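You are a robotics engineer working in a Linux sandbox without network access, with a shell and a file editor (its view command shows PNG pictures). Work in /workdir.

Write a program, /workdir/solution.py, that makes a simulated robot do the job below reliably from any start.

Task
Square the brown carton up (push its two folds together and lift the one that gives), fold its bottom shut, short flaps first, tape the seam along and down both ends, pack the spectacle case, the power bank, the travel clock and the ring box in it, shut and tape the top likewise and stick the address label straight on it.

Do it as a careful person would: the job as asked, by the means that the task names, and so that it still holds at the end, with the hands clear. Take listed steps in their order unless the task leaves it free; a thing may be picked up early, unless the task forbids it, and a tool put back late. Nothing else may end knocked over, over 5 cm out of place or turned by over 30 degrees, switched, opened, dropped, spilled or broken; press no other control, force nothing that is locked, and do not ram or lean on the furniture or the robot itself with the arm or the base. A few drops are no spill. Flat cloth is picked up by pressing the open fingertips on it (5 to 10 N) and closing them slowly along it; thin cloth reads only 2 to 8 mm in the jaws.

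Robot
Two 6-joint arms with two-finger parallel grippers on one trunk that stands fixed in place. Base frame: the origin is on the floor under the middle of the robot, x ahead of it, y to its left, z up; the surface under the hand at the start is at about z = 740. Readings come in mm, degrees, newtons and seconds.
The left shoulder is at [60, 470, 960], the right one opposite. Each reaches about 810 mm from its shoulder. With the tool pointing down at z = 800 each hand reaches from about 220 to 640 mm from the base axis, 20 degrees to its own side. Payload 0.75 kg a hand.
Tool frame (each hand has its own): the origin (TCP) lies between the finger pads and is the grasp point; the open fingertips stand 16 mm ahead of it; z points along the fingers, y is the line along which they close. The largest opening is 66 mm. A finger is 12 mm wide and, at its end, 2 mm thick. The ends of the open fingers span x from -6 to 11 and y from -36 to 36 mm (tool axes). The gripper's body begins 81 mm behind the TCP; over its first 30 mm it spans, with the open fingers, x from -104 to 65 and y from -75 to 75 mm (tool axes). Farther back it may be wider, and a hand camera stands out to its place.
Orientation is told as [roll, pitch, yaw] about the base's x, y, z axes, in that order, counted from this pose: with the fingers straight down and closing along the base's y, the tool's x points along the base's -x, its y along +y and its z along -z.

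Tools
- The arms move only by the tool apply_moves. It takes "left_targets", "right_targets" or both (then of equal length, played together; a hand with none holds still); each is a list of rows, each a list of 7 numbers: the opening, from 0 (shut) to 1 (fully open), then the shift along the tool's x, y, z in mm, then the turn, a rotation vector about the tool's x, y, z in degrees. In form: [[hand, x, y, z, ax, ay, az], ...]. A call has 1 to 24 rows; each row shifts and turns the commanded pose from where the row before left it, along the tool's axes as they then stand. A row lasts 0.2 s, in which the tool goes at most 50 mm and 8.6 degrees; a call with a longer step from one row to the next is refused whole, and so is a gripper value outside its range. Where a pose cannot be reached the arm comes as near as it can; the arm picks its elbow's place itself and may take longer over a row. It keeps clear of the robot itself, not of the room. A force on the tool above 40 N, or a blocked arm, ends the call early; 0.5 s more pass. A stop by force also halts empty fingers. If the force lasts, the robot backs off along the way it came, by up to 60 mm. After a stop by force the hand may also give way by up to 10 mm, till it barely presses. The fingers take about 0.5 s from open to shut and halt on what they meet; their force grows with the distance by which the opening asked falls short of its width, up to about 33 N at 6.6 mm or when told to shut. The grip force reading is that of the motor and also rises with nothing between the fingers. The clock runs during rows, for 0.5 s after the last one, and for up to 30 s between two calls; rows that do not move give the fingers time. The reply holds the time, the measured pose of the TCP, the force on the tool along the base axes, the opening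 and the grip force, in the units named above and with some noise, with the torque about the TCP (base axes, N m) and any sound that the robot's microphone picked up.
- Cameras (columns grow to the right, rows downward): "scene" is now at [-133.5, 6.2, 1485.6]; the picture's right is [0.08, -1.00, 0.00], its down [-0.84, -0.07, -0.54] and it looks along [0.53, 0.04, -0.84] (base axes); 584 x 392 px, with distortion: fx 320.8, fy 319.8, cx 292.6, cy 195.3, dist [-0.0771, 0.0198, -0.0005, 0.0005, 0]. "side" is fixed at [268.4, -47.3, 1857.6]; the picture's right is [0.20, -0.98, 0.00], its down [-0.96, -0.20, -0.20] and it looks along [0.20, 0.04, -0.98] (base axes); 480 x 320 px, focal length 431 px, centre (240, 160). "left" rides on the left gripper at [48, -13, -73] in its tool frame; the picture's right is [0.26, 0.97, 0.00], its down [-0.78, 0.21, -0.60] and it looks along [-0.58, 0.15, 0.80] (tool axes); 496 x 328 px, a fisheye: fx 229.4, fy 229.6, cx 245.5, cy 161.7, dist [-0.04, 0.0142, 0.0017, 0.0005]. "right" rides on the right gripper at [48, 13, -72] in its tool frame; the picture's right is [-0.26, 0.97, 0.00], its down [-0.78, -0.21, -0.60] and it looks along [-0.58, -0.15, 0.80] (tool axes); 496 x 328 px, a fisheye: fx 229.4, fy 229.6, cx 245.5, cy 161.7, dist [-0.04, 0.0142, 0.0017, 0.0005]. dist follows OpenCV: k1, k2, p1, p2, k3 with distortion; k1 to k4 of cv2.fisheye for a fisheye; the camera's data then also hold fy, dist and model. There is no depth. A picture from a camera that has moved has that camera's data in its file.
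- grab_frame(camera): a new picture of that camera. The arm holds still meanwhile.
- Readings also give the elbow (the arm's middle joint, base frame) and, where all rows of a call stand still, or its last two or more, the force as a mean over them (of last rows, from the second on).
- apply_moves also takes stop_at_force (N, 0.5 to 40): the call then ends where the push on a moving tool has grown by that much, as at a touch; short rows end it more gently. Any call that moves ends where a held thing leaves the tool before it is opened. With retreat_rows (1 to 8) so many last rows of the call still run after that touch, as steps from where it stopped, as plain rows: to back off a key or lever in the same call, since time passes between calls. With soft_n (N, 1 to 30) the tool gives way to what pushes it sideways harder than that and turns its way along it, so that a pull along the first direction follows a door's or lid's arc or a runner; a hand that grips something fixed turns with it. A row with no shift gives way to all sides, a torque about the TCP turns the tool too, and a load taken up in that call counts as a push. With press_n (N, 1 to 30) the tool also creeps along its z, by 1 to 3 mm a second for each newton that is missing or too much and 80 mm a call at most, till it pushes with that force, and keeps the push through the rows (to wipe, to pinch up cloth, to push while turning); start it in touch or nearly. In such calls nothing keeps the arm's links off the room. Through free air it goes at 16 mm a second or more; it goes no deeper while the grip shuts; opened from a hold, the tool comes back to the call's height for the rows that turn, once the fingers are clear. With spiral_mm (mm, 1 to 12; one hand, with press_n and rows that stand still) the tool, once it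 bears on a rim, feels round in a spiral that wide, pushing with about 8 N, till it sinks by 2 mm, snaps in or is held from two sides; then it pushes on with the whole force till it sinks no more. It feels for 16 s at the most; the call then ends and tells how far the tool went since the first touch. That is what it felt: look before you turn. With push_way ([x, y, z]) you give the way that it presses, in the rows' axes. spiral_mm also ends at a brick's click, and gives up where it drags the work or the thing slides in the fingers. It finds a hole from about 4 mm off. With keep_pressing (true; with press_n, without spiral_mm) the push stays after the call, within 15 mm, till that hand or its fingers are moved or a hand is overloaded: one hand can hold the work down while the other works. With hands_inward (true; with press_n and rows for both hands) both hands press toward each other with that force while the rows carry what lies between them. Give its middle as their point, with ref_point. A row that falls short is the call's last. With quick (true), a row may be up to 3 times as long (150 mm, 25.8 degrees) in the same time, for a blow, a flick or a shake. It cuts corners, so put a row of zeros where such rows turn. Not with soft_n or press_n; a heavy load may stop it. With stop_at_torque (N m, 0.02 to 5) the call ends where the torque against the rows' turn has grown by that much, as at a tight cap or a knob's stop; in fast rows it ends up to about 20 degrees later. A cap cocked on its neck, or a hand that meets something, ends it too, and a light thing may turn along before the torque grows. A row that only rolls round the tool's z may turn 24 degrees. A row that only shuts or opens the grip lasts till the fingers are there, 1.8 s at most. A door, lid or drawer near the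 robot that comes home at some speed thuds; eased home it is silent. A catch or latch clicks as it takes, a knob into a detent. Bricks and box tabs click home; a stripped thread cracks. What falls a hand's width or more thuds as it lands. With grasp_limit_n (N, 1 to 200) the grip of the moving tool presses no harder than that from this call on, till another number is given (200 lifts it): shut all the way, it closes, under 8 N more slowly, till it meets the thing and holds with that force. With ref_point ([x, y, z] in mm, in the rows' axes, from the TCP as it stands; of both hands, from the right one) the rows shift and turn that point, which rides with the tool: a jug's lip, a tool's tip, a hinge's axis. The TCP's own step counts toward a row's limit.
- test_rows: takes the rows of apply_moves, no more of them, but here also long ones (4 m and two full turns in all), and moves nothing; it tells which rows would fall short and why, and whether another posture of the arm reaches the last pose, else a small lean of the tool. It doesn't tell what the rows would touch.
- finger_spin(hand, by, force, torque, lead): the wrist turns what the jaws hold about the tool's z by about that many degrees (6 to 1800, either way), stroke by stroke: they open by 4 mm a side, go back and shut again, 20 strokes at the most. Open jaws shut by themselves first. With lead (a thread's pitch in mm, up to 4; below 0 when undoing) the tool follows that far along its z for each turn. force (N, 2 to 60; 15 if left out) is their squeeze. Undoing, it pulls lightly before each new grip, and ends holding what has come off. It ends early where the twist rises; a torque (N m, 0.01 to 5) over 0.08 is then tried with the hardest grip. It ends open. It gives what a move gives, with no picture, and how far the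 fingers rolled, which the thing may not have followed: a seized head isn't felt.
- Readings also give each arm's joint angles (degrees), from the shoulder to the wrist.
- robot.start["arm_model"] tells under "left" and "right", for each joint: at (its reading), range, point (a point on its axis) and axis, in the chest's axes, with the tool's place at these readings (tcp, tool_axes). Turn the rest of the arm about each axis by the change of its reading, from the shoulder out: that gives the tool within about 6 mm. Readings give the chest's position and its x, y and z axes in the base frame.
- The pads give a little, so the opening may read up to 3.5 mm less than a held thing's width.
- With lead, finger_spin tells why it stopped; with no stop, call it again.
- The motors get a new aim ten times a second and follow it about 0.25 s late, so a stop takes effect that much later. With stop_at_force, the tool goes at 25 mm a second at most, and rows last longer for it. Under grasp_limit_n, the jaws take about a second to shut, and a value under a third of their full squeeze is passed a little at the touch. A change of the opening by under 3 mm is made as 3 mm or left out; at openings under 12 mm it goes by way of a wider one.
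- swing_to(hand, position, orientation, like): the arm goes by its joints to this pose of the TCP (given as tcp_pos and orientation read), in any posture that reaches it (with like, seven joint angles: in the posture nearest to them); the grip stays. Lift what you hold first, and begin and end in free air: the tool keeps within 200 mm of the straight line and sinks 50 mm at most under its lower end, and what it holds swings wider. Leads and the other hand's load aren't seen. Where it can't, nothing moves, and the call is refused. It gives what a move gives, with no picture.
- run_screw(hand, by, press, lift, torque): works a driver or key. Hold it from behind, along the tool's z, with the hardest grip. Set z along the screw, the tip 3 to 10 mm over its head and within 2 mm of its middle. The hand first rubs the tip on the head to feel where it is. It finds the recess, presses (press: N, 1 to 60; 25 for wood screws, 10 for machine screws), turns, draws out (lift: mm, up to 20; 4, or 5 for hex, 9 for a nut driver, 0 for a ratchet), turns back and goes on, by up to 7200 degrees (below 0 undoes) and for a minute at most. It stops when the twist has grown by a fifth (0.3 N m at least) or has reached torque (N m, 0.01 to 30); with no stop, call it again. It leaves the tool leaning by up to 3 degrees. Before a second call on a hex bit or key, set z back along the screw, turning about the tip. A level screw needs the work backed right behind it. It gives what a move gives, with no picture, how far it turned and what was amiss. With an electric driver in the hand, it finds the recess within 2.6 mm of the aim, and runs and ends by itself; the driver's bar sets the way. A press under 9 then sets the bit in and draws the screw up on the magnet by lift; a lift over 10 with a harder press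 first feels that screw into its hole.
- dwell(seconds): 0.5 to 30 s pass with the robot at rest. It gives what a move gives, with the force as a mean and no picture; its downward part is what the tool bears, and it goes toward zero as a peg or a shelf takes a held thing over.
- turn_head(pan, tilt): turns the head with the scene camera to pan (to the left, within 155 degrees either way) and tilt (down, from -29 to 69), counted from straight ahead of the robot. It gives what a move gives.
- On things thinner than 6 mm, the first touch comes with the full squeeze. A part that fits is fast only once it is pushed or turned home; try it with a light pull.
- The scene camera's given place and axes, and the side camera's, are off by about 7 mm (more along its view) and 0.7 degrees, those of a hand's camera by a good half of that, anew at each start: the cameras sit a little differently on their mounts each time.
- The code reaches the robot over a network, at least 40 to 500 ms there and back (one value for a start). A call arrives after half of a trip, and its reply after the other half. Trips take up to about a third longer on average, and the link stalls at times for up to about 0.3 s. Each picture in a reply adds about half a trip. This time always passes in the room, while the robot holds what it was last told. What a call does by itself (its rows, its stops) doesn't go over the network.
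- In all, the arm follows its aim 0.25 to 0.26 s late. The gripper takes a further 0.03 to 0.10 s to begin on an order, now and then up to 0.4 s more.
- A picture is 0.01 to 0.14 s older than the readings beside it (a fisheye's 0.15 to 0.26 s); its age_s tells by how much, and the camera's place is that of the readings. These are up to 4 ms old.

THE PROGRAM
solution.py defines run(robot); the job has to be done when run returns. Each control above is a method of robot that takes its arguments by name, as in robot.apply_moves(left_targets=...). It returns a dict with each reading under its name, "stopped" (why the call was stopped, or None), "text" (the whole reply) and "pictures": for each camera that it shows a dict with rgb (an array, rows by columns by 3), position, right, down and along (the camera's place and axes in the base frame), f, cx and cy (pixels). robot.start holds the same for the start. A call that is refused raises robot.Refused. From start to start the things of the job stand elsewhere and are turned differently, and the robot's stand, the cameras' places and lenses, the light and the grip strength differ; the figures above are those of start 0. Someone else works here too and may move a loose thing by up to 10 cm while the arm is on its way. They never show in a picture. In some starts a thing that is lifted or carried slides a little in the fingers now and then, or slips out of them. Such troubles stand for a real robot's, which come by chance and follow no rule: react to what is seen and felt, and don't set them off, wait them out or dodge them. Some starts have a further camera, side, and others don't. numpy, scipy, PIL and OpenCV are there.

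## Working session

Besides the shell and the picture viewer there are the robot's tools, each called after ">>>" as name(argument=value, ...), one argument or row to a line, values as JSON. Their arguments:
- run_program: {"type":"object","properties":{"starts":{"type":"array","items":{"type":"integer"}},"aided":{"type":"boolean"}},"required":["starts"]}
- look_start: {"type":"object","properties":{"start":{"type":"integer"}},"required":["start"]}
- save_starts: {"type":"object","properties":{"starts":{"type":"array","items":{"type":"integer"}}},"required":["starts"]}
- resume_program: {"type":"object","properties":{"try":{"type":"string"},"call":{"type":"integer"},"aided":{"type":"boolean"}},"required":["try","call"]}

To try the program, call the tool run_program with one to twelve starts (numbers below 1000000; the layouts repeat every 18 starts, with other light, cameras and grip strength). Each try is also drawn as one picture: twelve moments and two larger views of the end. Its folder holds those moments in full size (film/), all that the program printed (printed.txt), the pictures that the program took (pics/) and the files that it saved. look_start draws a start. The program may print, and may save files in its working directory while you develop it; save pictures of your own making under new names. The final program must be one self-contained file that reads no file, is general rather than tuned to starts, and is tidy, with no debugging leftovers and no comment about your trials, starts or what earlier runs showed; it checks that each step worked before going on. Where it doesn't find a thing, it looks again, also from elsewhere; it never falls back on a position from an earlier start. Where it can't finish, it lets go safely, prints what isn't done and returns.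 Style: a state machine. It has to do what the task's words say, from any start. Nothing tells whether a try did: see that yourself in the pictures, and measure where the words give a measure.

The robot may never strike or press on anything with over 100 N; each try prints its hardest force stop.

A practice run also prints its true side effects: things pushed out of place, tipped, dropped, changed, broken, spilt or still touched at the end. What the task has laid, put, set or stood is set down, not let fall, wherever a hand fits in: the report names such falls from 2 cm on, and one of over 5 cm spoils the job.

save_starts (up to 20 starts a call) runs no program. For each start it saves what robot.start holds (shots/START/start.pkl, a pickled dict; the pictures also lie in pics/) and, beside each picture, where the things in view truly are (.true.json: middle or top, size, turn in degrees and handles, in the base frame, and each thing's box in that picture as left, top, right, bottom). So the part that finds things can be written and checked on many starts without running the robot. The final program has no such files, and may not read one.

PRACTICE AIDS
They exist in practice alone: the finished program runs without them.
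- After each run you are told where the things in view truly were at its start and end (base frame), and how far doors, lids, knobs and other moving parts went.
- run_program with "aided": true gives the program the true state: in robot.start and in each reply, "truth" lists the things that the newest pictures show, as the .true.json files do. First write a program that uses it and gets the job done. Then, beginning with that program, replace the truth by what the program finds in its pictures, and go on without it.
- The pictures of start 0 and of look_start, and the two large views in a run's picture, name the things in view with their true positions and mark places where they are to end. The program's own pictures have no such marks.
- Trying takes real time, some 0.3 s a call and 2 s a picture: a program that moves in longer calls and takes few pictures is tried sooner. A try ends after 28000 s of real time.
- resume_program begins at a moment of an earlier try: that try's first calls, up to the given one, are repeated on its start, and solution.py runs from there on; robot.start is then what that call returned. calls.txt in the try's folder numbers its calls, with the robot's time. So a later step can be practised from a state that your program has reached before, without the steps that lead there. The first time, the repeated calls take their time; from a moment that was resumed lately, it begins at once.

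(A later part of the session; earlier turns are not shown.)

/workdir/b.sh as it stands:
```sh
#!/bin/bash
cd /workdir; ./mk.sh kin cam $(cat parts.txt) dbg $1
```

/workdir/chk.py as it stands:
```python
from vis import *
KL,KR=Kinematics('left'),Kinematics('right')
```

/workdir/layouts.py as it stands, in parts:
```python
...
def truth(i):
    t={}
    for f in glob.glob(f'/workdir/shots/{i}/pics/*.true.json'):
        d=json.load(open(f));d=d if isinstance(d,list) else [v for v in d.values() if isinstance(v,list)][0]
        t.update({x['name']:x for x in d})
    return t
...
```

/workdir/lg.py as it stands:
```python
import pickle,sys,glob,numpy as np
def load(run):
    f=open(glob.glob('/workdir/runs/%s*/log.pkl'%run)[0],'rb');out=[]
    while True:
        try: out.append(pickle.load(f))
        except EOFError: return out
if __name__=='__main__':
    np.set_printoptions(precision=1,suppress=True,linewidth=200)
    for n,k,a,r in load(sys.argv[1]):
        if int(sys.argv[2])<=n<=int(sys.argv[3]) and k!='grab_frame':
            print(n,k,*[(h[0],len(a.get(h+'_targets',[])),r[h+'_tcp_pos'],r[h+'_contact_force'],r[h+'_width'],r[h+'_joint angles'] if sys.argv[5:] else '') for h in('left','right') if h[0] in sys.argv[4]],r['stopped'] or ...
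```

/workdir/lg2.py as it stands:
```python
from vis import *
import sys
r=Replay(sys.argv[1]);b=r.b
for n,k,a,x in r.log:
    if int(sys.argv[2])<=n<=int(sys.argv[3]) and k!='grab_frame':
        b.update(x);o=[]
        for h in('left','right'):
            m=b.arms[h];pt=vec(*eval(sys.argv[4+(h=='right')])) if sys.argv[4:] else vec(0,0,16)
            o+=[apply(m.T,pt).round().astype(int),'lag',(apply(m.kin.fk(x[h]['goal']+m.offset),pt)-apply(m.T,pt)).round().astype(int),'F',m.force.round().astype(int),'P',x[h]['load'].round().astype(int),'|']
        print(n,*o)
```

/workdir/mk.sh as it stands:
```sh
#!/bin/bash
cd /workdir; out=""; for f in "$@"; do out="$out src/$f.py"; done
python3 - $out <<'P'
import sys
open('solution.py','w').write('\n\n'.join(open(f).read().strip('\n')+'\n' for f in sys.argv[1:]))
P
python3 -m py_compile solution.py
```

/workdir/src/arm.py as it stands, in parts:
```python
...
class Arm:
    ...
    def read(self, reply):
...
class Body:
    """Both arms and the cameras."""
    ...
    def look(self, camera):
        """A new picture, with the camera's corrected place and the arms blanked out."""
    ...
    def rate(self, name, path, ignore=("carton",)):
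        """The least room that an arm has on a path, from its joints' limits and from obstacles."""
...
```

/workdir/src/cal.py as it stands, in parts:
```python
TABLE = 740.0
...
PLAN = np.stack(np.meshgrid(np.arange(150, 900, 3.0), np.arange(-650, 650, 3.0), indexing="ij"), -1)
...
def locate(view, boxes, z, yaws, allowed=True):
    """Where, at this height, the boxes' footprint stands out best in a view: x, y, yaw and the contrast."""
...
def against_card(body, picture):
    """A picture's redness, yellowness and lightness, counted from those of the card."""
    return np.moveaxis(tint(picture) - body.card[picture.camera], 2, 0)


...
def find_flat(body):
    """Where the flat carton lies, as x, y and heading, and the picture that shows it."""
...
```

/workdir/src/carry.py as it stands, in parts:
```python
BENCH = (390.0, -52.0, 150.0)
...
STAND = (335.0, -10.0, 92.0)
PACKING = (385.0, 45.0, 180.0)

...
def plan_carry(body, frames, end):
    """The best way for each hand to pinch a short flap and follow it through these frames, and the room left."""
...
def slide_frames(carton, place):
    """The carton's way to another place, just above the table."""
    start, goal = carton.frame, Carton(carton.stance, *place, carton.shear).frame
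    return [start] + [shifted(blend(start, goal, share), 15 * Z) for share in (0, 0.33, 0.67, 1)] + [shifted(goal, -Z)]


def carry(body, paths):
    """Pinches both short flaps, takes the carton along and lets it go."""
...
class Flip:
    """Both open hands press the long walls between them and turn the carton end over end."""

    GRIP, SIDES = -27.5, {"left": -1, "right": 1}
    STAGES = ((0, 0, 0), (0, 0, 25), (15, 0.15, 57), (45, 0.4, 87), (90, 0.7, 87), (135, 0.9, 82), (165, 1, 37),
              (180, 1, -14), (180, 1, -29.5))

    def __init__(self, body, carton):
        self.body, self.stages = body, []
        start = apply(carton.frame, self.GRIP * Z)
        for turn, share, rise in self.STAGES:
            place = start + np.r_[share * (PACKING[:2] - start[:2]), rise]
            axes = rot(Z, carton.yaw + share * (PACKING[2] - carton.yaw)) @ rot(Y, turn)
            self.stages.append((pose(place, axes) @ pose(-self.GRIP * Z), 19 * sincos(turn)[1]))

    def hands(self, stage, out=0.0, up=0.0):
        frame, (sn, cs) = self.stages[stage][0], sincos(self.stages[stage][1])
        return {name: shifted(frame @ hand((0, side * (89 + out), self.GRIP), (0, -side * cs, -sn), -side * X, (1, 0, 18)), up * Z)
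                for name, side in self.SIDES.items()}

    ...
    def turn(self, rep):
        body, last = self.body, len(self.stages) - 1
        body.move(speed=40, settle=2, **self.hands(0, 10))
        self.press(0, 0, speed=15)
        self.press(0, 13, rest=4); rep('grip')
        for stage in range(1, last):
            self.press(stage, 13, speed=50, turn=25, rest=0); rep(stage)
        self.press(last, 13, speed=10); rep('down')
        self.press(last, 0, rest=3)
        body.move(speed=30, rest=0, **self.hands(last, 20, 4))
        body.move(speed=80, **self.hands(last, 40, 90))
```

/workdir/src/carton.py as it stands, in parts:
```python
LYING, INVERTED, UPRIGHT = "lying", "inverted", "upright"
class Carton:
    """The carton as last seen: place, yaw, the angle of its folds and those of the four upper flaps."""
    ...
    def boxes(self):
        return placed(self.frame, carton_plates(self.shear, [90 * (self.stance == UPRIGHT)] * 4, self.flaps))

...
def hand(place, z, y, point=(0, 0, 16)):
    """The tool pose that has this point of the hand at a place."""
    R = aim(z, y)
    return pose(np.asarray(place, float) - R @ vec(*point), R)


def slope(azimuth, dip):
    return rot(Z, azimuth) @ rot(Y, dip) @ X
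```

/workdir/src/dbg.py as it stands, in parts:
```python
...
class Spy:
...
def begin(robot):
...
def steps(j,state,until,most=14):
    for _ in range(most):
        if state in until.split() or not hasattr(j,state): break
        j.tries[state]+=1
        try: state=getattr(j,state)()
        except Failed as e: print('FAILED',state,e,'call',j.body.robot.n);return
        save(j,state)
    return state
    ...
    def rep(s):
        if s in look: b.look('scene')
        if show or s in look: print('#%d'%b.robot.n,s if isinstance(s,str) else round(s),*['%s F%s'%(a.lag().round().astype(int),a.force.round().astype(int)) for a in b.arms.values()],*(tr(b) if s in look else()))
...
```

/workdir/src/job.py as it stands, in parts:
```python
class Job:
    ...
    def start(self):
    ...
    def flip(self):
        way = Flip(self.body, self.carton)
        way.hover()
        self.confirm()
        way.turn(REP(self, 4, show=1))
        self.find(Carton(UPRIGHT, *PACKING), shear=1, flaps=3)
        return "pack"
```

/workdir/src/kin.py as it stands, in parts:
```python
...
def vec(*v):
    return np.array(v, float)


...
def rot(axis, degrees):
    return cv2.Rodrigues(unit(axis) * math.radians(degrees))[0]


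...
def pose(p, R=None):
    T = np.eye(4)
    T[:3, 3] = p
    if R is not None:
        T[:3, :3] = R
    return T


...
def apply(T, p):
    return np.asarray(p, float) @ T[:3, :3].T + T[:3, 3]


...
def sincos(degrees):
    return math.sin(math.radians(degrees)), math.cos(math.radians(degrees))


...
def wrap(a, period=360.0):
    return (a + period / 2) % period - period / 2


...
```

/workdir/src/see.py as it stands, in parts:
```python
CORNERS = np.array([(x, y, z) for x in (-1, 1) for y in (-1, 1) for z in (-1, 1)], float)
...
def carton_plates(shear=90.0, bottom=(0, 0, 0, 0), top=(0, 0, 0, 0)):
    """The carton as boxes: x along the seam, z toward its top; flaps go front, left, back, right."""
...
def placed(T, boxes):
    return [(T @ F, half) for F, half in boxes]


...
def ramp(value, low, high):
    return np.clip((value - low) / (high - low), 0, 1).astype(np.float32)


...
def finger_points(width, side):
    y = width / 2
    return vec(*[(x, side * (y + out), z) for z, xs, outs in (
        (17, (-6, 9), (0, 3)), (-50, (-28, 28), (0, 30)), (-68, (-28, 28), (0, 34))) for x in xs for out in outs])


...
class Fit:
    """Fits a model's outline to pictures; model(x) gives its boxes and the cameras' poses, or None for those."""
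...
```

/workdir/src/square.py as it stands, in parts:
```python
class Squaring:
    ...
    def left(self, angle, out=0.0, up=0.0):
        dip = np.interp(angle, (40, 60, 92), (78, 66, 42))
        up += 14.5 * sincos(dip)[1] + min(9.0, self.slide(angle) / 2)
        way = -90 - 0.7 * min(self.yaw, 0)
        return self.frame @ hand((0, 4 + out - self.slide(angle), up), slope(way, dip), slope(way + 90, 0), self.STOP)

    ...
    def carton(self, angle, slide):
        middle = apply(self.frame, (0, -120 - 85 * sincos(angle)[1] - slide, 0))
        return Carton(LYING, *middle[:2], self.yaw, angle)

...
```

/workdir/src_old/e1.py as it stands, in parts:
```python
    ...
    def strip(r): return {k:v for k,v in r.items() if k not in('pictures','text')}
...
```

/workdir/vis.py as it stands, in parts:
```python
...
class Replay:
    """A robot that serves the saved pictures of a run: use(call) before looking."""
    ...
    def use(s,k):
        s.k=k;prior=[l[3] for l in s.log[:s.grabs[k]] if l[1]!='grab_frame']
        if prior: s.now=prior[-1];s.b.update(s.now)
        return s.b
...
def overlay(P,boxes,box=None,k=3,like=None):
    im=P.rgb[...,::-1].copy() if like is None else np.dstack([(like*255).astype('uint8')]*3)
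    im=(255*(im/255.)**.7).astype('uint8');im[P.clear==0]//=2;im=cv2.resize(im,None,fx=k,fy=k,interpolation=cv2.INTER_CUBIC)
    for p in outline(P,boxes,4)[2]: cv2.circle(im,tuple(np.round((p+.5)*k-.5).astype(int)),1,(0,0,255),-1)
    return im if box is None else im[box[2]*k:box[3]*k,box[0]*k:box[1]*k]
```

```bash
cd /workdir; cat > a1.py <<'E'
from vis import *
r=Replay('081','080');print([(k,os.path.basename(f)) for k,f in enumerate(r.files)])
b=r.use(1);w=Flip(b,r.j.carton);P=b.look('scene')
a=overlay(P,placed(w.stages[4][0],carton_plates(90,[0]*4,[90]*4)),(190,390,130,300),3)
fs=sorted(glob.glob(r.dir+'/film/*'));print([os.path.basename(f) for f in fs])
cv2.imwrite('v/m.png',a)
E
python3 a1.py; python3 lg2.py 081 300 312 1,0,17 1,0,17 | cut -c1-200
```

```text
[(0, '349_scene.png'), (1, '359_scene.png'), (2, '370_scene.png'), (3, '374_left.png'), (4, '378_left.png'), (5, '382_left.png'), (6, '386_left.png')]
['00_583s.png', '01_614s.png', '02_614s.png', '03_651s.png', '04_686s.png', '05_723s.png', '06_723s.png', '07_756s.png', '08_775s.png', '09_803s.png', '10_803s.png', '11_834s.png']
300 [452  33 850] lag [-1  0 -1] F [ 8 -4 -2] P [0 0 0] | [ 351 -141  847] lag [0 1 2] F [-3 -1 -4] P [0 0 0] |
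301 [447  25 849] lag [-1 -1  0] F [-3  3 -1] P [0 0 0] | [ 355 -132  847] lag [1 1 1] F [-6 -6 -2] P [0 0 0] |
302 [447  25 850] lag [ 0 -1 -1] F [11 11 -2] P [ -7 -11   0] | [ 355 -131  849] lag [1 0 0] F [ -7 -14  -1] P [ 7 11  0] |
303 [446  26 872] lag [ 1 -2  2] F [24  4 -6] P [ -7 -11   0] | [ 355 -132  870] lag [1 0 3] F [  0  -8 -12] P [ 7 11  0] |
304 [440  43 904] lag [-2 -1  2] F [20  6 -6] P [ -6 -12   0] | [ 358 -118  904] lag [ 2 -2  2] F [ -9 -16 -12] P [ 6 12  0] |
305 [423  72 936] lag [ 0 -1 -1] F [12  7 -5] P [ -4 -12   0] | [364 -98 934] lag [ 3 -2  2] F [-14 -16   5] P [ 4 12  0] |
306 [403 102 936] lag [ 1  2 -1] F [3 7 5] P [ -2 -13   0] | [373 -72 933] lag [ 3 -1  3] F [-11 -14   5] P [ 2 13  0] |
308 [389 123 930] lag [3 2 0] F [ 9  6 -6] P [ -1 -13   0] | [382 -55 929] lag [0 0 2] F [ -9 -16   1] P [ 1 13  0] |
309 [382 135 883] lag [3 0 3] F [10 14 -7] P [  0 -13   0] | [384 -43 887] lag [ 1 -2 -1] F [ -7 -22   4] P [ 0 13  0] |
310 [389 128 864] lag [ -4   7 -29] F [-3 22 32] P [  0 -13   0] | [386 -43 840] lag [-1 -2 -5] F [  3 -16   8] P [ 0 13  0] |
311 [395 129 865] lag [-10   6 -46] F [-5  5  6] P [  0 -13   0] | [393 -46 833] lag [ -8   1 -14] F [-5 -7  1] P [ 0 13  0] |
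312 [402 138 854] lag [-17  -4 -35] F [ 1 -1  3] P [0 0 0] | [402 -54 829] lag [-17   9 -10] F [2 2 2] P [0 0 0] |
```

View /workdir/v/m.png

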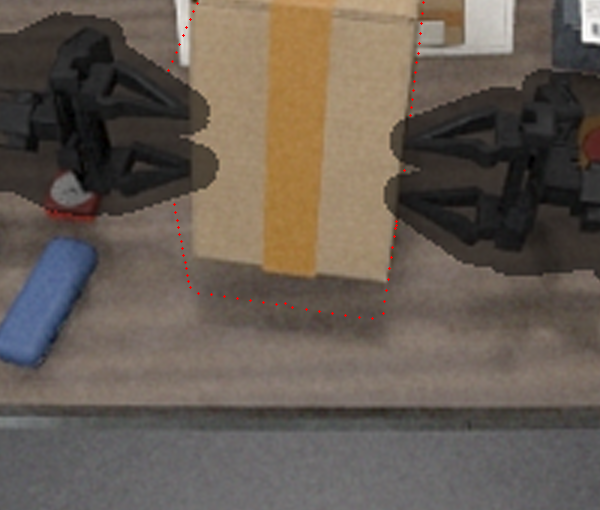

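```bash
cd /workdir; python3 - <<'E'
import cv2,glob,numpy as np
d=glob.glob('runs/081*')[0];print(open(d+'/calls.txt').read().split('\n')[298:315])
a=cv2.imread(d+'/film/08_775s.png');print(a.shape);cv2.imwrite('v/m.png',cv2.resize(a,None,fx=900/a.shape[1],fy=900/a.shape[1]))
E
```

```text
['299 760.1 s apply_moves', '300 761.6 s apply_moves', '301 763.7 s apply_moves', '302 765.7 s apply_moves', '303 767.2 s apply_moves', '304 769.0 s apply_moves', '305 771.4 s apply_moves', '306 774.5 s apply_moves', '307 774.9 s grab_frame', '308 778.0 s apply_moves', '309 780.3 s apply_moves', '310 782.6 s apply_moves', '311 786.0 s apply_moves', '312 787.7 s apply_moves', '313 789.4 s apply_moves', '314 791.9 s apply_moves', '315 797.7 s apply_moves']
(400, 640, 3)
```

View /workdir/v/m.png

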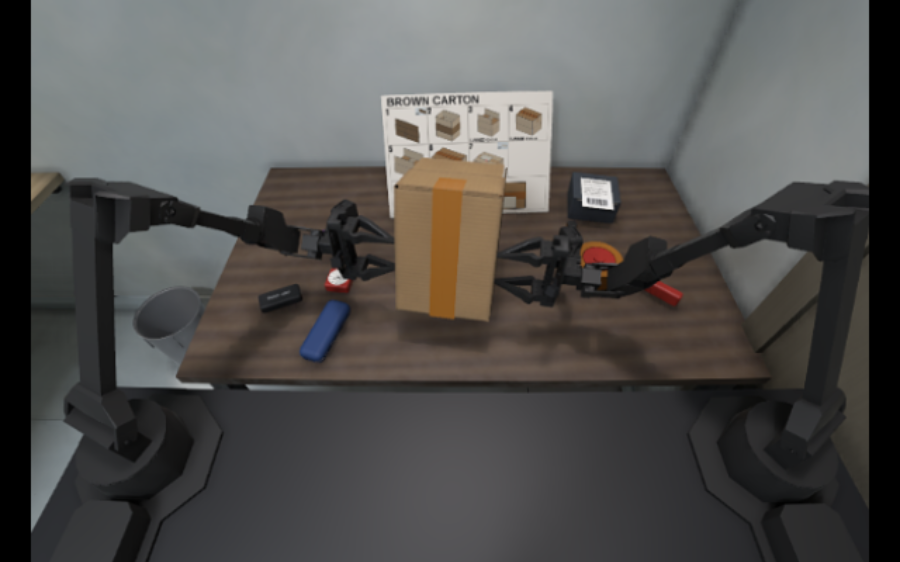

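```bash
cd /workdir; python3 - <<'E'
s=open('/workdir/src/carry.py').read()
s=s.replace("PACKING = (385.0, 45.0, 180.0)","PACKING = (390.0, -15.0, 168.0)").replace("19 * sincos(turn)[1]","9 * sincos(turn)[1]").replace("GRIP, SIDES = -27.5","GRIP, SIDES = -17.0")
s=s.replace("""((0, 0, 0), (0, 0, 25), (15, 0.15, 57), (45, 0.4, 87), (90, 0.7, 87), (135, 0.9, 82), (165, 1, 37),
              (180, 1, -14), (180, 1, -29.5))""","""((0, 0, 0), (0, 0, 25), (15, 0.15, 55), (45, 0.4, 85), (90, 0.7, 85), (135, 0.9, 75), (165, 1, 10),
              (180, 1, -30), (180, 1, -50.5))""").replace("self.hands(last, 20, 4)","self.hands(last, 8, 4)").replace("self.hands(last, 40, 90)","self.hands(last, 25, 90)")
s=s.replace("rep(stage)","rep(stage); print('   want', apply(self.stages[stage][0], (0, 87, 0)).round())")
open('/workdir/src/carry.py','w').write(s)
E
sed -i 's/REP(self, 4, show=1)/REP(self, 1, 2, 4, 6, 7, show=1)/' src/job.py
cat > src/e36.py <<'E'
def run(robot):
    j,s=begin(robot);b=j.body;steps(j,s,'pack')
E
./b.sh e36; python3 mock.py 080_start12 293 | cut -c1-150 | grep -v "^#\|want"
cat > a1.py <<'E'
from vis import *
r=Replay('081');ims=[]
for k in range(3,7):
    b=r.use(k);P=b.look('left');im=P.rgb[...,::-1];im=(255*(im/255.)**.75).astype('uint8');ims.append(cv2.resize(im[20:240,90:400],None,fx=2,fy=2,interpolation=cv2.INTER_CUBIC))
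cv2.imwrite('v/m.png',np.vstack([np.hstack(ims[:2]),np.hstack(ims[2:])]))
E
python3 a1.py
```

```text
resumed 080_start12/k_flip_293.pkl 0.6
ROOM right 3.7698671062894675 [ 36.7  18.9 148.5 155.6  69.2   5. ]
  see 401 -54 150 90 0.98/84
  see 390 -15 168 90 0 0 -1 0 1.00/116
== pack call 320 t789 2 ([353, 62, 742], -79, 0)
mock done t=789 calls=29
```

>>> resume_program(
  try="080_start12",
  call=293,
  aided=true,
)

```text
start 12: the program ran to its end; ended at 806 s after 29 calls; force stops 0; side effects: none; picture: runs/082_start12/film.png
truly, at the start (base frame, mm): brown carton middle [353.0, 62.0, 742.0], turned -79.0 degrees; spectacle case middle [350.0, 266.0, 757.0], turned -17.0 degrees; brown carton inside top [309.0, 54.0, 828.0], turned -79.0 degrees; power bank middle [438.0, 388.0, 751.0], turned -66.0 degrees; travel clock middle [487.0, 261.0, 753.0], turned 83.0 degrees; ring box middle [609.0, 309.0, 757.0], turned 79.0 degrees; address label middle [725.0, -362.0, 815.0], turned -100.0 degrees; brown carton back bottom flap middle [293.0, -122.0, 752.0], turned to 0.0 degrees (shut 90.0, open 0.0); brown carton front bottom flap middle [261.0, 45.0, 742.0], turned to 0.0 degrees (shut 90.0, open 0.0); brown carton back wall middle [385.0, -105.0, 752.0], turned to 178.0 degrees (shut 90.0, open 0.0); brown carton left bottom flap middle [258.0, 80.0, 749.0], turned to 0.0 degrees (shut 90.0, open 0.0); brown carton left wall middle [347.0, 97.0, 749.0], turned to 2.0 degrees (shut 90.0, open 0.0); brown carton back top flap middle [477.0, -87.0, 752.0], turned to 0.0 degrees (shut 90.0, open 0.0); brown carton front top flap middle [445.0, 80.0, 742.0], turned to 0.0 degrees (shut 90.0, open 0.0); brown carton left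 top flap middle [435.0, 113.0, 749.0], turned to 0.0 degrees (shut 90.0, open 0.0); red tape gun middle [503.0, -365.0, 769.0], turned 50.0 degrees
truly, at the end (base frame, mm): brown carton middle [367.0, -102.0, 792.0], turned 168.0 degrees; spectacle case middle [350.0, 266.0, 757.0], turned -17.0 degrees; brown carton inside top [385.0, -17.0, 748.0], turned 168.0 degrees; power bank middle [438.0, 388.0, 751.0], turned -66.0 degrees; travel clock middle [487.0, 261.0, 753.0], turned 83.0 degrees; ring box middle [609.0, 309.0, 757.0], turned 79.0 degrees; address label middle [725.0, -362.0, 815.0], turned -100.0 degrees
truly, parts that move: brown carton back bottom flap turns from 90 (shut) to 0 (open) degrees: 0 at the start, 0 to 90.2 on the way, 90 at the end; brown carton front bottom flap turns from 90 (shut) to 0 (open) degrees: 0 at the start, 0 to 90.2 on the way, 90.1 at the end; brown carton back wall turns from 90 (shut) to 0 (open) degrees: 178 at the start, 90.1 to 178 on the way, 90.1 at the end; brown carton left bottom flap turns from 90 (shut) to 0 (open) degrees: 0 at the start, 0 to 89.9 on the way, 89.8 at the end; brown carton left wall turns from 90 (shut) to 0 (open) degrees: 2 at the start, 2 to 89.9 on the way, 89.9 at the end; brown carton back top flap turns from 90 (shut) to 0 (open) degrees: 0 at the start, 0 to 1.4 on the way, 1.3 at the end; brown carton front top flap turns from 90 (shut) to 0 (open) degrees: 0 at the start, 0 to 0.4 on the way, 0.4 at the end; brown carton left top flap turns from 90 (shut) to 0 (open) degrees: 0 at the start, 0 to 0 on the way, -0 at the end
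resumed 080_start12/k_flip_293.pkl 0.3
ROOM right 3.7698671062894675 [ 36.7  18.9 148.5 155.6  69.2   5. ]
  see 402 -54 150 90 0.71/62
#301 grip [1 0 1] F[12 11 -2] [ 0 -1 -2] F[-5 -8  2]
#303 1 [3 0 6] F[23  2 -9] [ 2 -1  2] F[  0  -6 -12] 89.9  ([350, -128, 899], -30, 90)
   want [ 358. -129.  901.]
#305 2 [2 0 5] F[20  2 -8] [ 2 -2  0] F[ -9 -11 -11] 89.9  ([348, -121, 930], -28, 91)
   want [ 356. -123.  930.]
#306 3 [1 2 4] F[16  3 -7] [1 0 2] F[ -8 -12 -10]
   want [ 352. -114.  956.]
#308 4 [2 2 2] F[14  2 -6] [ 3 -2  1] F[-12 -11   5] 89.9  ([344, -104, 941], 66, 90)
   want [ 351. -105.  944.]
#309 5 [2 2 5] F[13  4 -7] [ 1 -1  2] F[-10 -12   0]
   want [ 359. -101.  922.]
#311 6 [3 2 3] F[ 6 12  3] [ 4 -1  0] F[-10 -17   7] 89.9  ([362, -101, 850], 168, 92)
   want [368. -99. 853.]
#313 7 [3 2 3] F[ 7 11  2] [ 4 -1  0] F[-10 -17   8] 89.9  ([366, -102, 810], 168, 93)
   want [ 372. -100.  812.]
#314 down [ 1  4 -6] F[ 4 12  3] [ 3  0 -2] F[ -6 -15   1]
  see 391 -14 168 91 4 -1 3 0 0.79/84
== pack call 322 t806  ([367, -102, 792], 168, 90)
```

View /workdir/v/m.png

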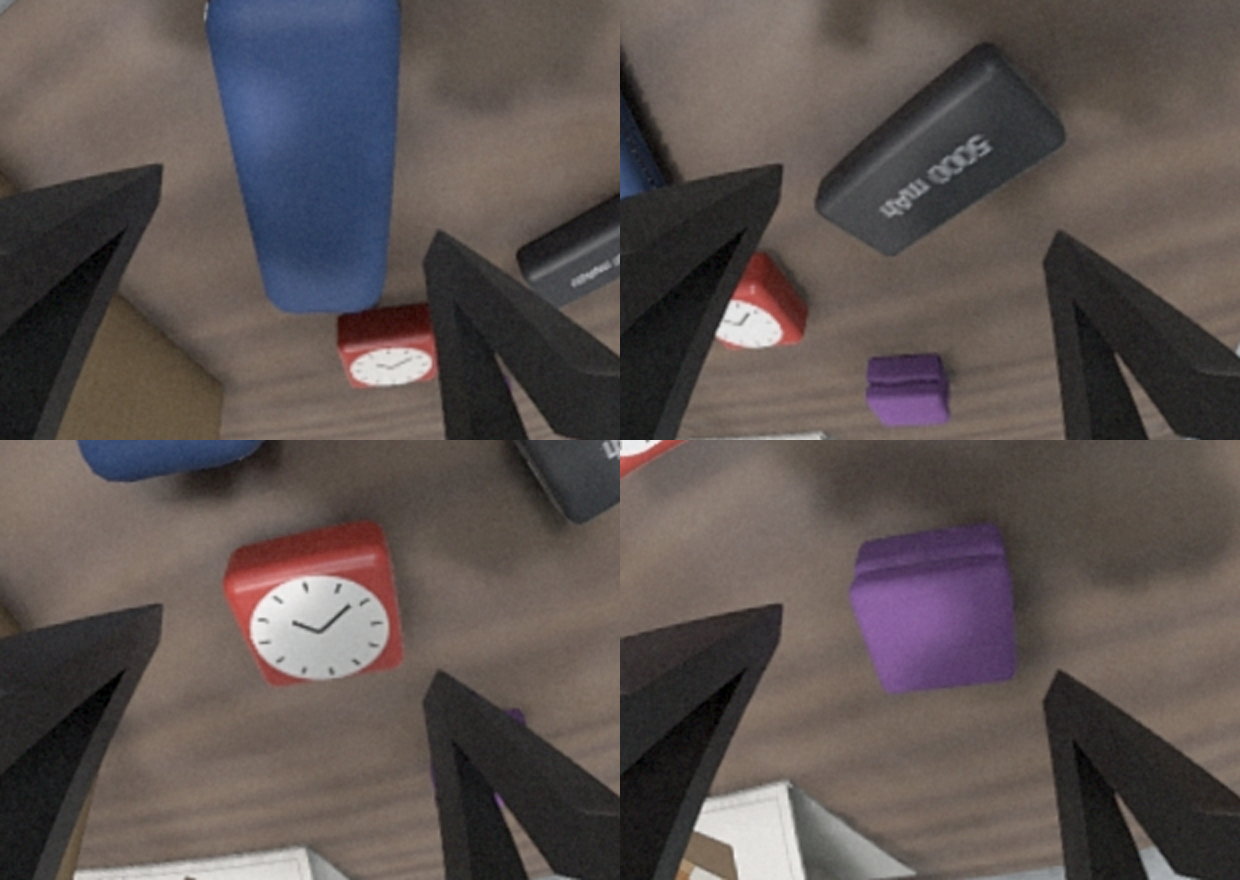

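```bash
cd /workdir
sed -i 's/; print(.   want.*$//' src/carry.py; sed -i 's/REP(self, 1, 2, 4, 6, 7, show=1)/REP(self)/' src/job.py
cat > a1.py <<'E'
from vis import *
r=Replay('082');b=r.b;b.left.carry()
def dense():
    P=[]
    def box(x,y,z): P.extend((a,c,e) for a in np.linspace(*x,5) for c in np.linspace(*y,5) for e in np.linspace(*z,7))
    box((-25,25),(-75,75),(-105,-81));box((25,65),(-25,25),(-95,-73));box((-104,-65),(-25,25),(-145,-95));box((-28,28),(-28,28),(-260,-105))
    for s in(-1,1):
        f=finger_points(64,s);P.extend(f);P.extend(((f[:,None]+f[None])/2).reshape(-1,3))
    return np.array(P)
H=dense()
def margins(T,item,half):
    p=np.vstack([apply(T,H),apply(item,half*CORNERS)]);p=p[p[:,2]<193]
    return np.round([120+p[:,0].min(),120-p[:,0].max(),85+p[:,1].min(),85-p[:,1].max()]) if len(p) else None
G=dict(case=((72.5,27,17),(11,0,21,90),18,10,22,-1),bank=((46,22,11),(-67,0,19,180),-12,11,25,1),clock=((27.5,27.5,13),(76,0,21,0),0,10,15,1),ring=((25,25,17),(8,0,55,180),0,10,18,1))
for n,(half,(x,y,z,yaw),off,zz,t,f) in G.items():
    g=hand((off,0,zz),slope(0,90-t),f*Y,(0,0,0));print(n,'x_tool',g[:3,0].round(1))
    for up in(0,30,60,90,120,150):
        I=pose((x,y,z+up),rot(Z,yaw));print('  ',up,margins(I@g,I,vec(*half)),end='')
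    print()
    for P in((372,-15,172),(372,-15,160),(385,-15,168),(365,-20,180)):
        F=pose((*P[:2],740),rot(Z,P[2]));print('   ',P,[round(b.rate('left',[F@pose((x,y,z+up),rot(Z,yaw))@g])) for up in(0,205-z+half[2])],end='')
    print()
for P in((372,-15,172),(372,-15,160),(385,-15,168),(365,-20,180)): plan_carry(b,slide_frames(Carton(UPRIGHT,*P),BENCH),1)
E
python3 a1.py
```

```text
case x_tool [0.9 0.  0.4]
   0 [ 56.  34. -48.  12.]   30 [ 56.  34. -48.  12.]   60 [ 56.  34. -48.  12.]   90 [ 56.  34. -35.  12.]   120 [69. 47. 12. 12.]   150 [82. 60. 12. 12.]
    (372, -15, 172) [20, 33]    (372, -15, 160) [19, 31]    (385, -15, 168) [18, 31]    (365, -20, 180) [21, 32]
bank x_tool [-0.9  0.  -0.4]
   0 [ 7. 72. 10. 10.]   30 [ 7. 76. 10. 10.]   60 [ 7. 76. 10. 10.]   90 [ 7. 76. 10. 10.]   120 [ 7. 84. 21. 21.]   150 [  7. 141.  36.  36.]
    (372, -15, 172) [13, 17]    (372, -15, 160) [14, 21]    (385, -15, 168) [12, 12]    (365, -20, 180) [12, 13]
clock x_tool [-1.   0.  -0.3]
   0 [109. -32.  10.  10.]   30 [109. -32.  10.  10.]   60 [109.  16.  10.  10.]   90 [110.  16.  10.  10.]   120 [156.  16.  23.  23.]   150 [168.  16.  36.  36.]
    (372, -15, 172) [14, 10]    (372, -15, 160) [15, 13]    (385, -15, 168) [12, 5]    (365, -20, 180) [13, 6]
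ring x_tool [-1.   0.  -0.3]
   0 [58. 21. 10. 10.]   30 [103.  21.  10.  10.]   60 [103.  22.  19.  19.]   90 [103.  87.  34.  34.]   120 [103.  87.  50.  50.]   150 [103.  87.  60.  60.]
    (372, -15, 172) [23, 32]    (372, -15, 160) [25, 35]    (385, -15, 168) [23, 31]    (365, -20, 180) [21, 26]
  rooms [(25, 0, 1), (23, -22, 1)]
  rooms [(25, 0, 1), (24, -12, 1)]
  rooms [(25, 0, 1), (23, -22, 1)]
  rooms [(25, 0, -1), (22, -32, 1)]
```

```bash
cd /workdir; python3 - <<'E'
s=open('a1.py').read()
a=s.index('G=dict');b=s.index('\n',a)
s=s[:a]+"G=dict(case=((72.5,27,17),(11,0,21,90),19,10,22,1),case2=((72.5,27,17),(11,0,21,90),24,10,25,1),case3=((72.5,27,17),(11,0,21,90),12,10,18,1),bank=((46,22,11),(-67,0,19,180),-10,11,25,-1),clock=((27.5,27.5,13),(73,0,21,0),-7,10,15,-1),ring=((25,25,17),(8,0,55,180),0,10,15,-1))"+s[b:]
s=s.replace("((372,-15,172),(372,-15,160),(385,-15,168),(365,-20,180))","((370,-15,164),(378,-22,160))")
open('a1.py','w').write(s)
E
python3 a1.py
```

```text
case x_tool [-0.9  0.  -0.4]
   0 [56. 34.  8.  5.]   30 [56. 34.  8.  5.]   60 [56. 34.  8. 12.]   90 [56. 34.  8. 12.]   120 [69. 47. 12. 12.]   150 [82. 60. 12. 12.]
    (370, -15, 164) [20, 32]    (378, -22, 160) [17, 27]
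case2 x_tool [-0.9  0.  -0.4]
   0 [56. 34.  6.  7.]   30 [56. 34. 10.  7.]   60 [56. 34. 10. 12.]   90 [56. 34. 10. 12.]   120 [67. 45. 12. 12.]   150 [82. 60. 12. 12.]
    (370, -15, 164) [20, 33]    (378, -22, 160) [17, 29]
case3 x_tool [-1.   0.  -0.3]
   0 [56. 34.  6.  3.]   30 [56. 34.  6.  3.]   60 [56. 34.  6. 12.]   90 [56. 34.  6. 12.]   120 [69. 47. 12. 12.]   150 [82. 60. 12. 12.]
    (370, -15, 164) [19, 31]    (378, -22, 160) [17, 22]
bank x_tool [0.9 0.  0.4]
   0 [ 7. 21. 10. 10.]   30 [ 7. 21. 10. 10.]   60 [ 7. 21. 10. 10.]   90 [ 7. 29. 10. 10.]   120 [ 7. 43. 21. 21.]   150 [  7. 141.  36.  36.]
    (370, -15, 164) [14, 20]    (378, -22, 160) [12, 11]
clock x_tool [1.  0.  0.3]
   0 [48. 10. 10. 10.]   30 [48. 10. 10. 10.]   60 [52. 10. 10. 10.]   90 [61. 20. 10. 10.]   120 [146.  20.  23.  23.]   150 [165.  20.  36.  36.]
    (370, -15, 164) [13, 6]    (378, -22, 160) [10, -3]
ring x_tool [1.  0.  0.3]
   0 [ 84. -26.  10.  10.]   30 [ 84. -22.  10.  10.]   60 [103. -13.  19.  19.]   90 [103.  87.  34.  34.]   120 [103.  87.  50.  50.]   150 [103.  87.  60.  60.]
    (370, -15, 164) [24, 32]    (378, -22, 160) [22, 29]
  rooms [(25, 0, 1), (23, -22, 1)]
  rooms [(25, 0, 1), (24, -12, 1)]
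```

```bash
cd /workdir; sed -i 's/^PACKING = .*/PACKING = (370.0, -15.0, 160.0)/' src/carry.py
cat > src/goods.py <<'E'
class Good:
    """A thing to pack: its shape, the colour that tells it, how it is held and its slot in the carton."""

    def __init__(self, name, half, radius, colour, hold, slot):
        self.name, self.half, self.colour = name, vec(*half), colour
        self.boxes = [(np.eye(4), self.half - 0.55 * radius * (1 - axis)) for axis in np.eye(3)]
        self.turns = range(0, 360, 90 if half[0] == half[1] else 180)
        along, height, tilt, flip = hold
        self.grip = hand((along, 0, height), slope(0, 90 - tilt), flip * Y, (0, 0, 0))
        self.slot = pose((slot[0], 0, slot[1] + half[2] - 52.5), rot(Z, slot[2]))

    def view(self, body, picture):
        return picture, self.colour(*against_card(body, picture))

    def lying(self, x, y, yaw):
        return pose((x, y, TABLE + self.half[2]), rot(Z, yaw))


def blue(red, yellow, light):
    return ramp(-yellow, 0.38, 0.55) * ramp(-red, 0.1, 0.25)


def black(red, yellow, light):
    return ramp(-red - yellow, 0.32, 0.44) * ramp(yellow, -0.62, -0.5) * ramp(-light, -0.1, 0.2)


def red_and_white(red, yellow, light):
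    return np.maximum(ramp(red, 0.15, 0.35) * ramp(yellow, -0.62, -0.5), ramp(light, 0.1, 0.3) * ramp(-yellow, 0.1, 0.2))


def purple(red, yellow, light):
    return ramp(-yellow, 0.42, 0.65) * ramp(red, -0.1, 0.05)


GOODS = (Good("spectacle case", (72.5, 27, 17), 10, blue, (24, 10, 25, 1), (11, 4, 90)),
         Good("power bank", (46, 22, 11), 5, black, (-10, 11, 25, -1), (-67, 8, 180)),
         Good("travel clock", (27.5, 27.5, 13), 5, red_and_white, (-8, 10, 12, -1), (72, 8, 0)),
         Good("ring box", (25, 25, 17), 4, purple, (0, 10, 15, 1), (8, 38, 180)))
ON_TABLE = (np.abs(PLAN - (470, 150)) < (240, 490)).all(2)


def see_good(body, good, picture, near=None):
    """Where a thing lies on the table, as x, y and yaw; None if the picture does not show it."""
    view = good.view(body, picture)
    allowed = ON_TABLE if near is None else np.linalg.norm(PLAN - near[:2], axis=2) < 125
    *start, contrast = locate(view, good.boxes[:1], TABLE + 1.5 * good.half[2], range(0, good.turns[1], 10), allowed)
    reaches = (4, 3, 3) if picture.camera == "scene" else (16, 8, 4, 3)
    fit = Fit(lambda x: (placed(good.lying(*x), good.boxes), None), [view], start, (6, 6, 12), reaches)
    print('  %s' % good.name[:5], picture.camera, fit.x.round(1), '%.2f %.2f/%d' % (contrast, fit.share, fit.agreed))
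    return fit.x if contrast > 0.3 else None
E
echo "see arm cal carton square carry fold gun tape goods job" > parts.txt
cat > a1.py <<'E'
from vis import *
import layouts,io,contextlib
class R:
    def __init__(s,n): s.start=pickle.load(open(f'shots/{n}/start.pkl','rb'))
    def grab_frame(s,camera): return s.start
for n in range(18):
    b=Body(R(n));t=layouts.truth(n);t=t if isinstance(t,dict) else {x['name']:x for x in t}
    try: x,P=find_flat(b)
    except Failed: print(n,'no flat');continue
    o=[]
    for g in GOODS:
        f=io.StringIO()
        with contextlib.redirect_stdout(f): y=see_good(b,g,P)
        c=t.get(g.name);o.append('%-28s'%('%s %s'%(None if y is None or not c else np.r_[y[:2]-c['centre'][:2],wrap(y[2]-c['yaw'],g.turns[1])].round().astype(int),f.getvalue().split(']')[1].strip()[:9])))
    print(n,*o)
r=Replay('081')
for k,g in zip(range(3,7),GOODS): b=r.use(k);see_good(b,g,b.look('left'),vec(450,300))
b=r.use(2);P=b.look('scene')
for g in GOODS: see_good(b,g,P)
E
time python3 a1.py
```

```text
0 [ 1 10 -4] 0.94 0.71         [ 5 10 -1] 0.98 1.00         [ 4 14 -3] 0.92 0.86         [2 7 0] 0.93 1.00           
1 [15  8  5] 1.00 0.64         [17  9 -3] 0.95 0.67         [13  8  1] 0.95 0.86         [13  8 -4] 0.92 1.00        
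2 [-4  6  2] 0.97 0.88         [-8  5  3] 0.85 0.77         [-10   4  -2] 0.92 0.91      [-10   7   2] 0.93 0.86     
3 [-3 11  2] 0.99 0.80         [-3 13  1] 0.91 0.63         [-2 12  6] 0.93 0.72         [-2 13 -2] 0.90 0.85        
4 [2 1 4] 0.99 0.64            [4 3 1] 0.92 0.94            [-1  1  8] 0.84 0.82         [ 3  3 13] 0.90 0.93        
5 [ 9  0 -2] 0.92 0.93         [13  2 -1] 0.95 0.64         [11  4  0] 0.69 0.75         [14 -1 -3] 0.86 0.91        
6 [6 2 3] 0.99 0.68            [ 6  1 -1] 0.93 1.00         [5 1 2] 0.61 0.76            [5 2 2] 0.98 0.94           
7 [ 1 -5  4] 0.99 0.52         [-5 -8 -1] 0.91 1.00         [-5 -8  5] 0.93 0.76         [-3 -8  1] 0.91 1.00        
8 no flat
9 [14  3  3] 0.97 0.67         [17  6 -1] 0.98 1.00         [10  2 -1] 0.93 0.69         [13  8 -2] 0.93 1.00        
10 [-4  0  0] 0.85 0.85         [-6  3  0] 0.89 0.54         [-3  2  4] 0.94 0.79         [-3  2  0] 0.92 1.00        
11 [9 5 2] 0.97 1.00            [10  6  0] 0.93 0.70         [  9   4 -10] 0.85 0.85      [12  8  4] 0.91 1.00        
12 [12 -4  3] 0.96 0.66         [11 -5  0] 0.94 0.73         [12 -2  4] 0.93 0.85         [15 -5  3] 0.86 0.95        
13 [6 1 2] 0.94 0.77            [ 5 -1  0] 0.94 0.73         [ 4  1 -1] 0.91 0.88         [ 5  2 -2] 0.88 1.00        
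14 [-20 -18   5] 0.97 0.54      [-30 -21   0] 0.88 1.00      [ 432 -267  -43] 0.62 0.55   [-23 -25  -6] 0.95 1.00     
15 [ 7 12  5] 0.98 0.64         [ 6 12 -1] 0.92 0.87         [ 6 10 -3] 0.95 0.79         [ 7 13  3] 0.87 0.88        
16 [5 2 4] 0.97 0.76            [5 4 0] 0.96 0.65            [4 5 1] 0.88 0.80            [ 3  2 -2] 0.94 0.95        
17 [-10   4   4] 0.99 0.57      [-12   3   1] 0.98 1.00      [-9  3  1] 0.52 0.76         [-10   5   0] 0.93 0.96     
  spect left [355.  265.6 163. ] 1.00 0.43/42
  power left [440.3 389.3 113.9] 0.98 0.62/32
  trave left [490.8 263.3  83.5] 0.84 0.75/40
  ring  left [573.1 318.6 -12.7] 0.26 0.43/10
  spect scene [352.  268.3 165.8] 0.95 0.79/22
  power scene [439.7 391.  112.5] 0.94 0.83/25
  trave scene [489.3 265.9  -4.3] 0.92 0.70/14
  ring  scene [613.5 312.6  -7.9] 0.86 1.00/21
real	0m12.328s
user	0m11.696s
sys	0m0.712s
```

```bash
cd /workdir; cat b.sh parts.txt; wc -l src/*.py | tail -60; ls
```

```text
#!/bin/bash
cd /workdir; ./mk.sh kin cam $(cat parts.txt) dbg $1
see arm cal carton square carry fold gun tape goods job
  325 src/arm.py
  127 src/cal.py
   57 src/cam.py
  106 src/carry.py
   56 src/carton.py
   76 src/dbg.py
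   10 src/e27.py
   13 src/e28.py
    2 src/e29.py
    2 src/e30.py
   12 src/e31.py
   20 src/e32.py
   22 src/e33.py
    4 src/e34.py
   27 src/e35.py
    2 src/e36.py
   61 src/fold.py
   50 src/goods.py
   38 src/gun.py
   94 src/job.py
  179 src/kin.py
  195 src/see.py
  110 src/square.py
   73 src/tape.py
 1661 total
__pycache__
a1.py
an1.py
an2.py
an3.py
an4.py
an5.py
an6.py
an7.py
b.sh
chk.py
design.py
dev.py
g1.py
k1.py
k2.py
last.sh
layouts.py
lg.py
lg2.py
lg3.py
mk.sh
mock.py
mont.py
parts.txt
pics
rot.py
runs
shots
solution.py
src
src_old
start0
t1.py
t2.py
tab.py
v
vis.py
zoom.py
```

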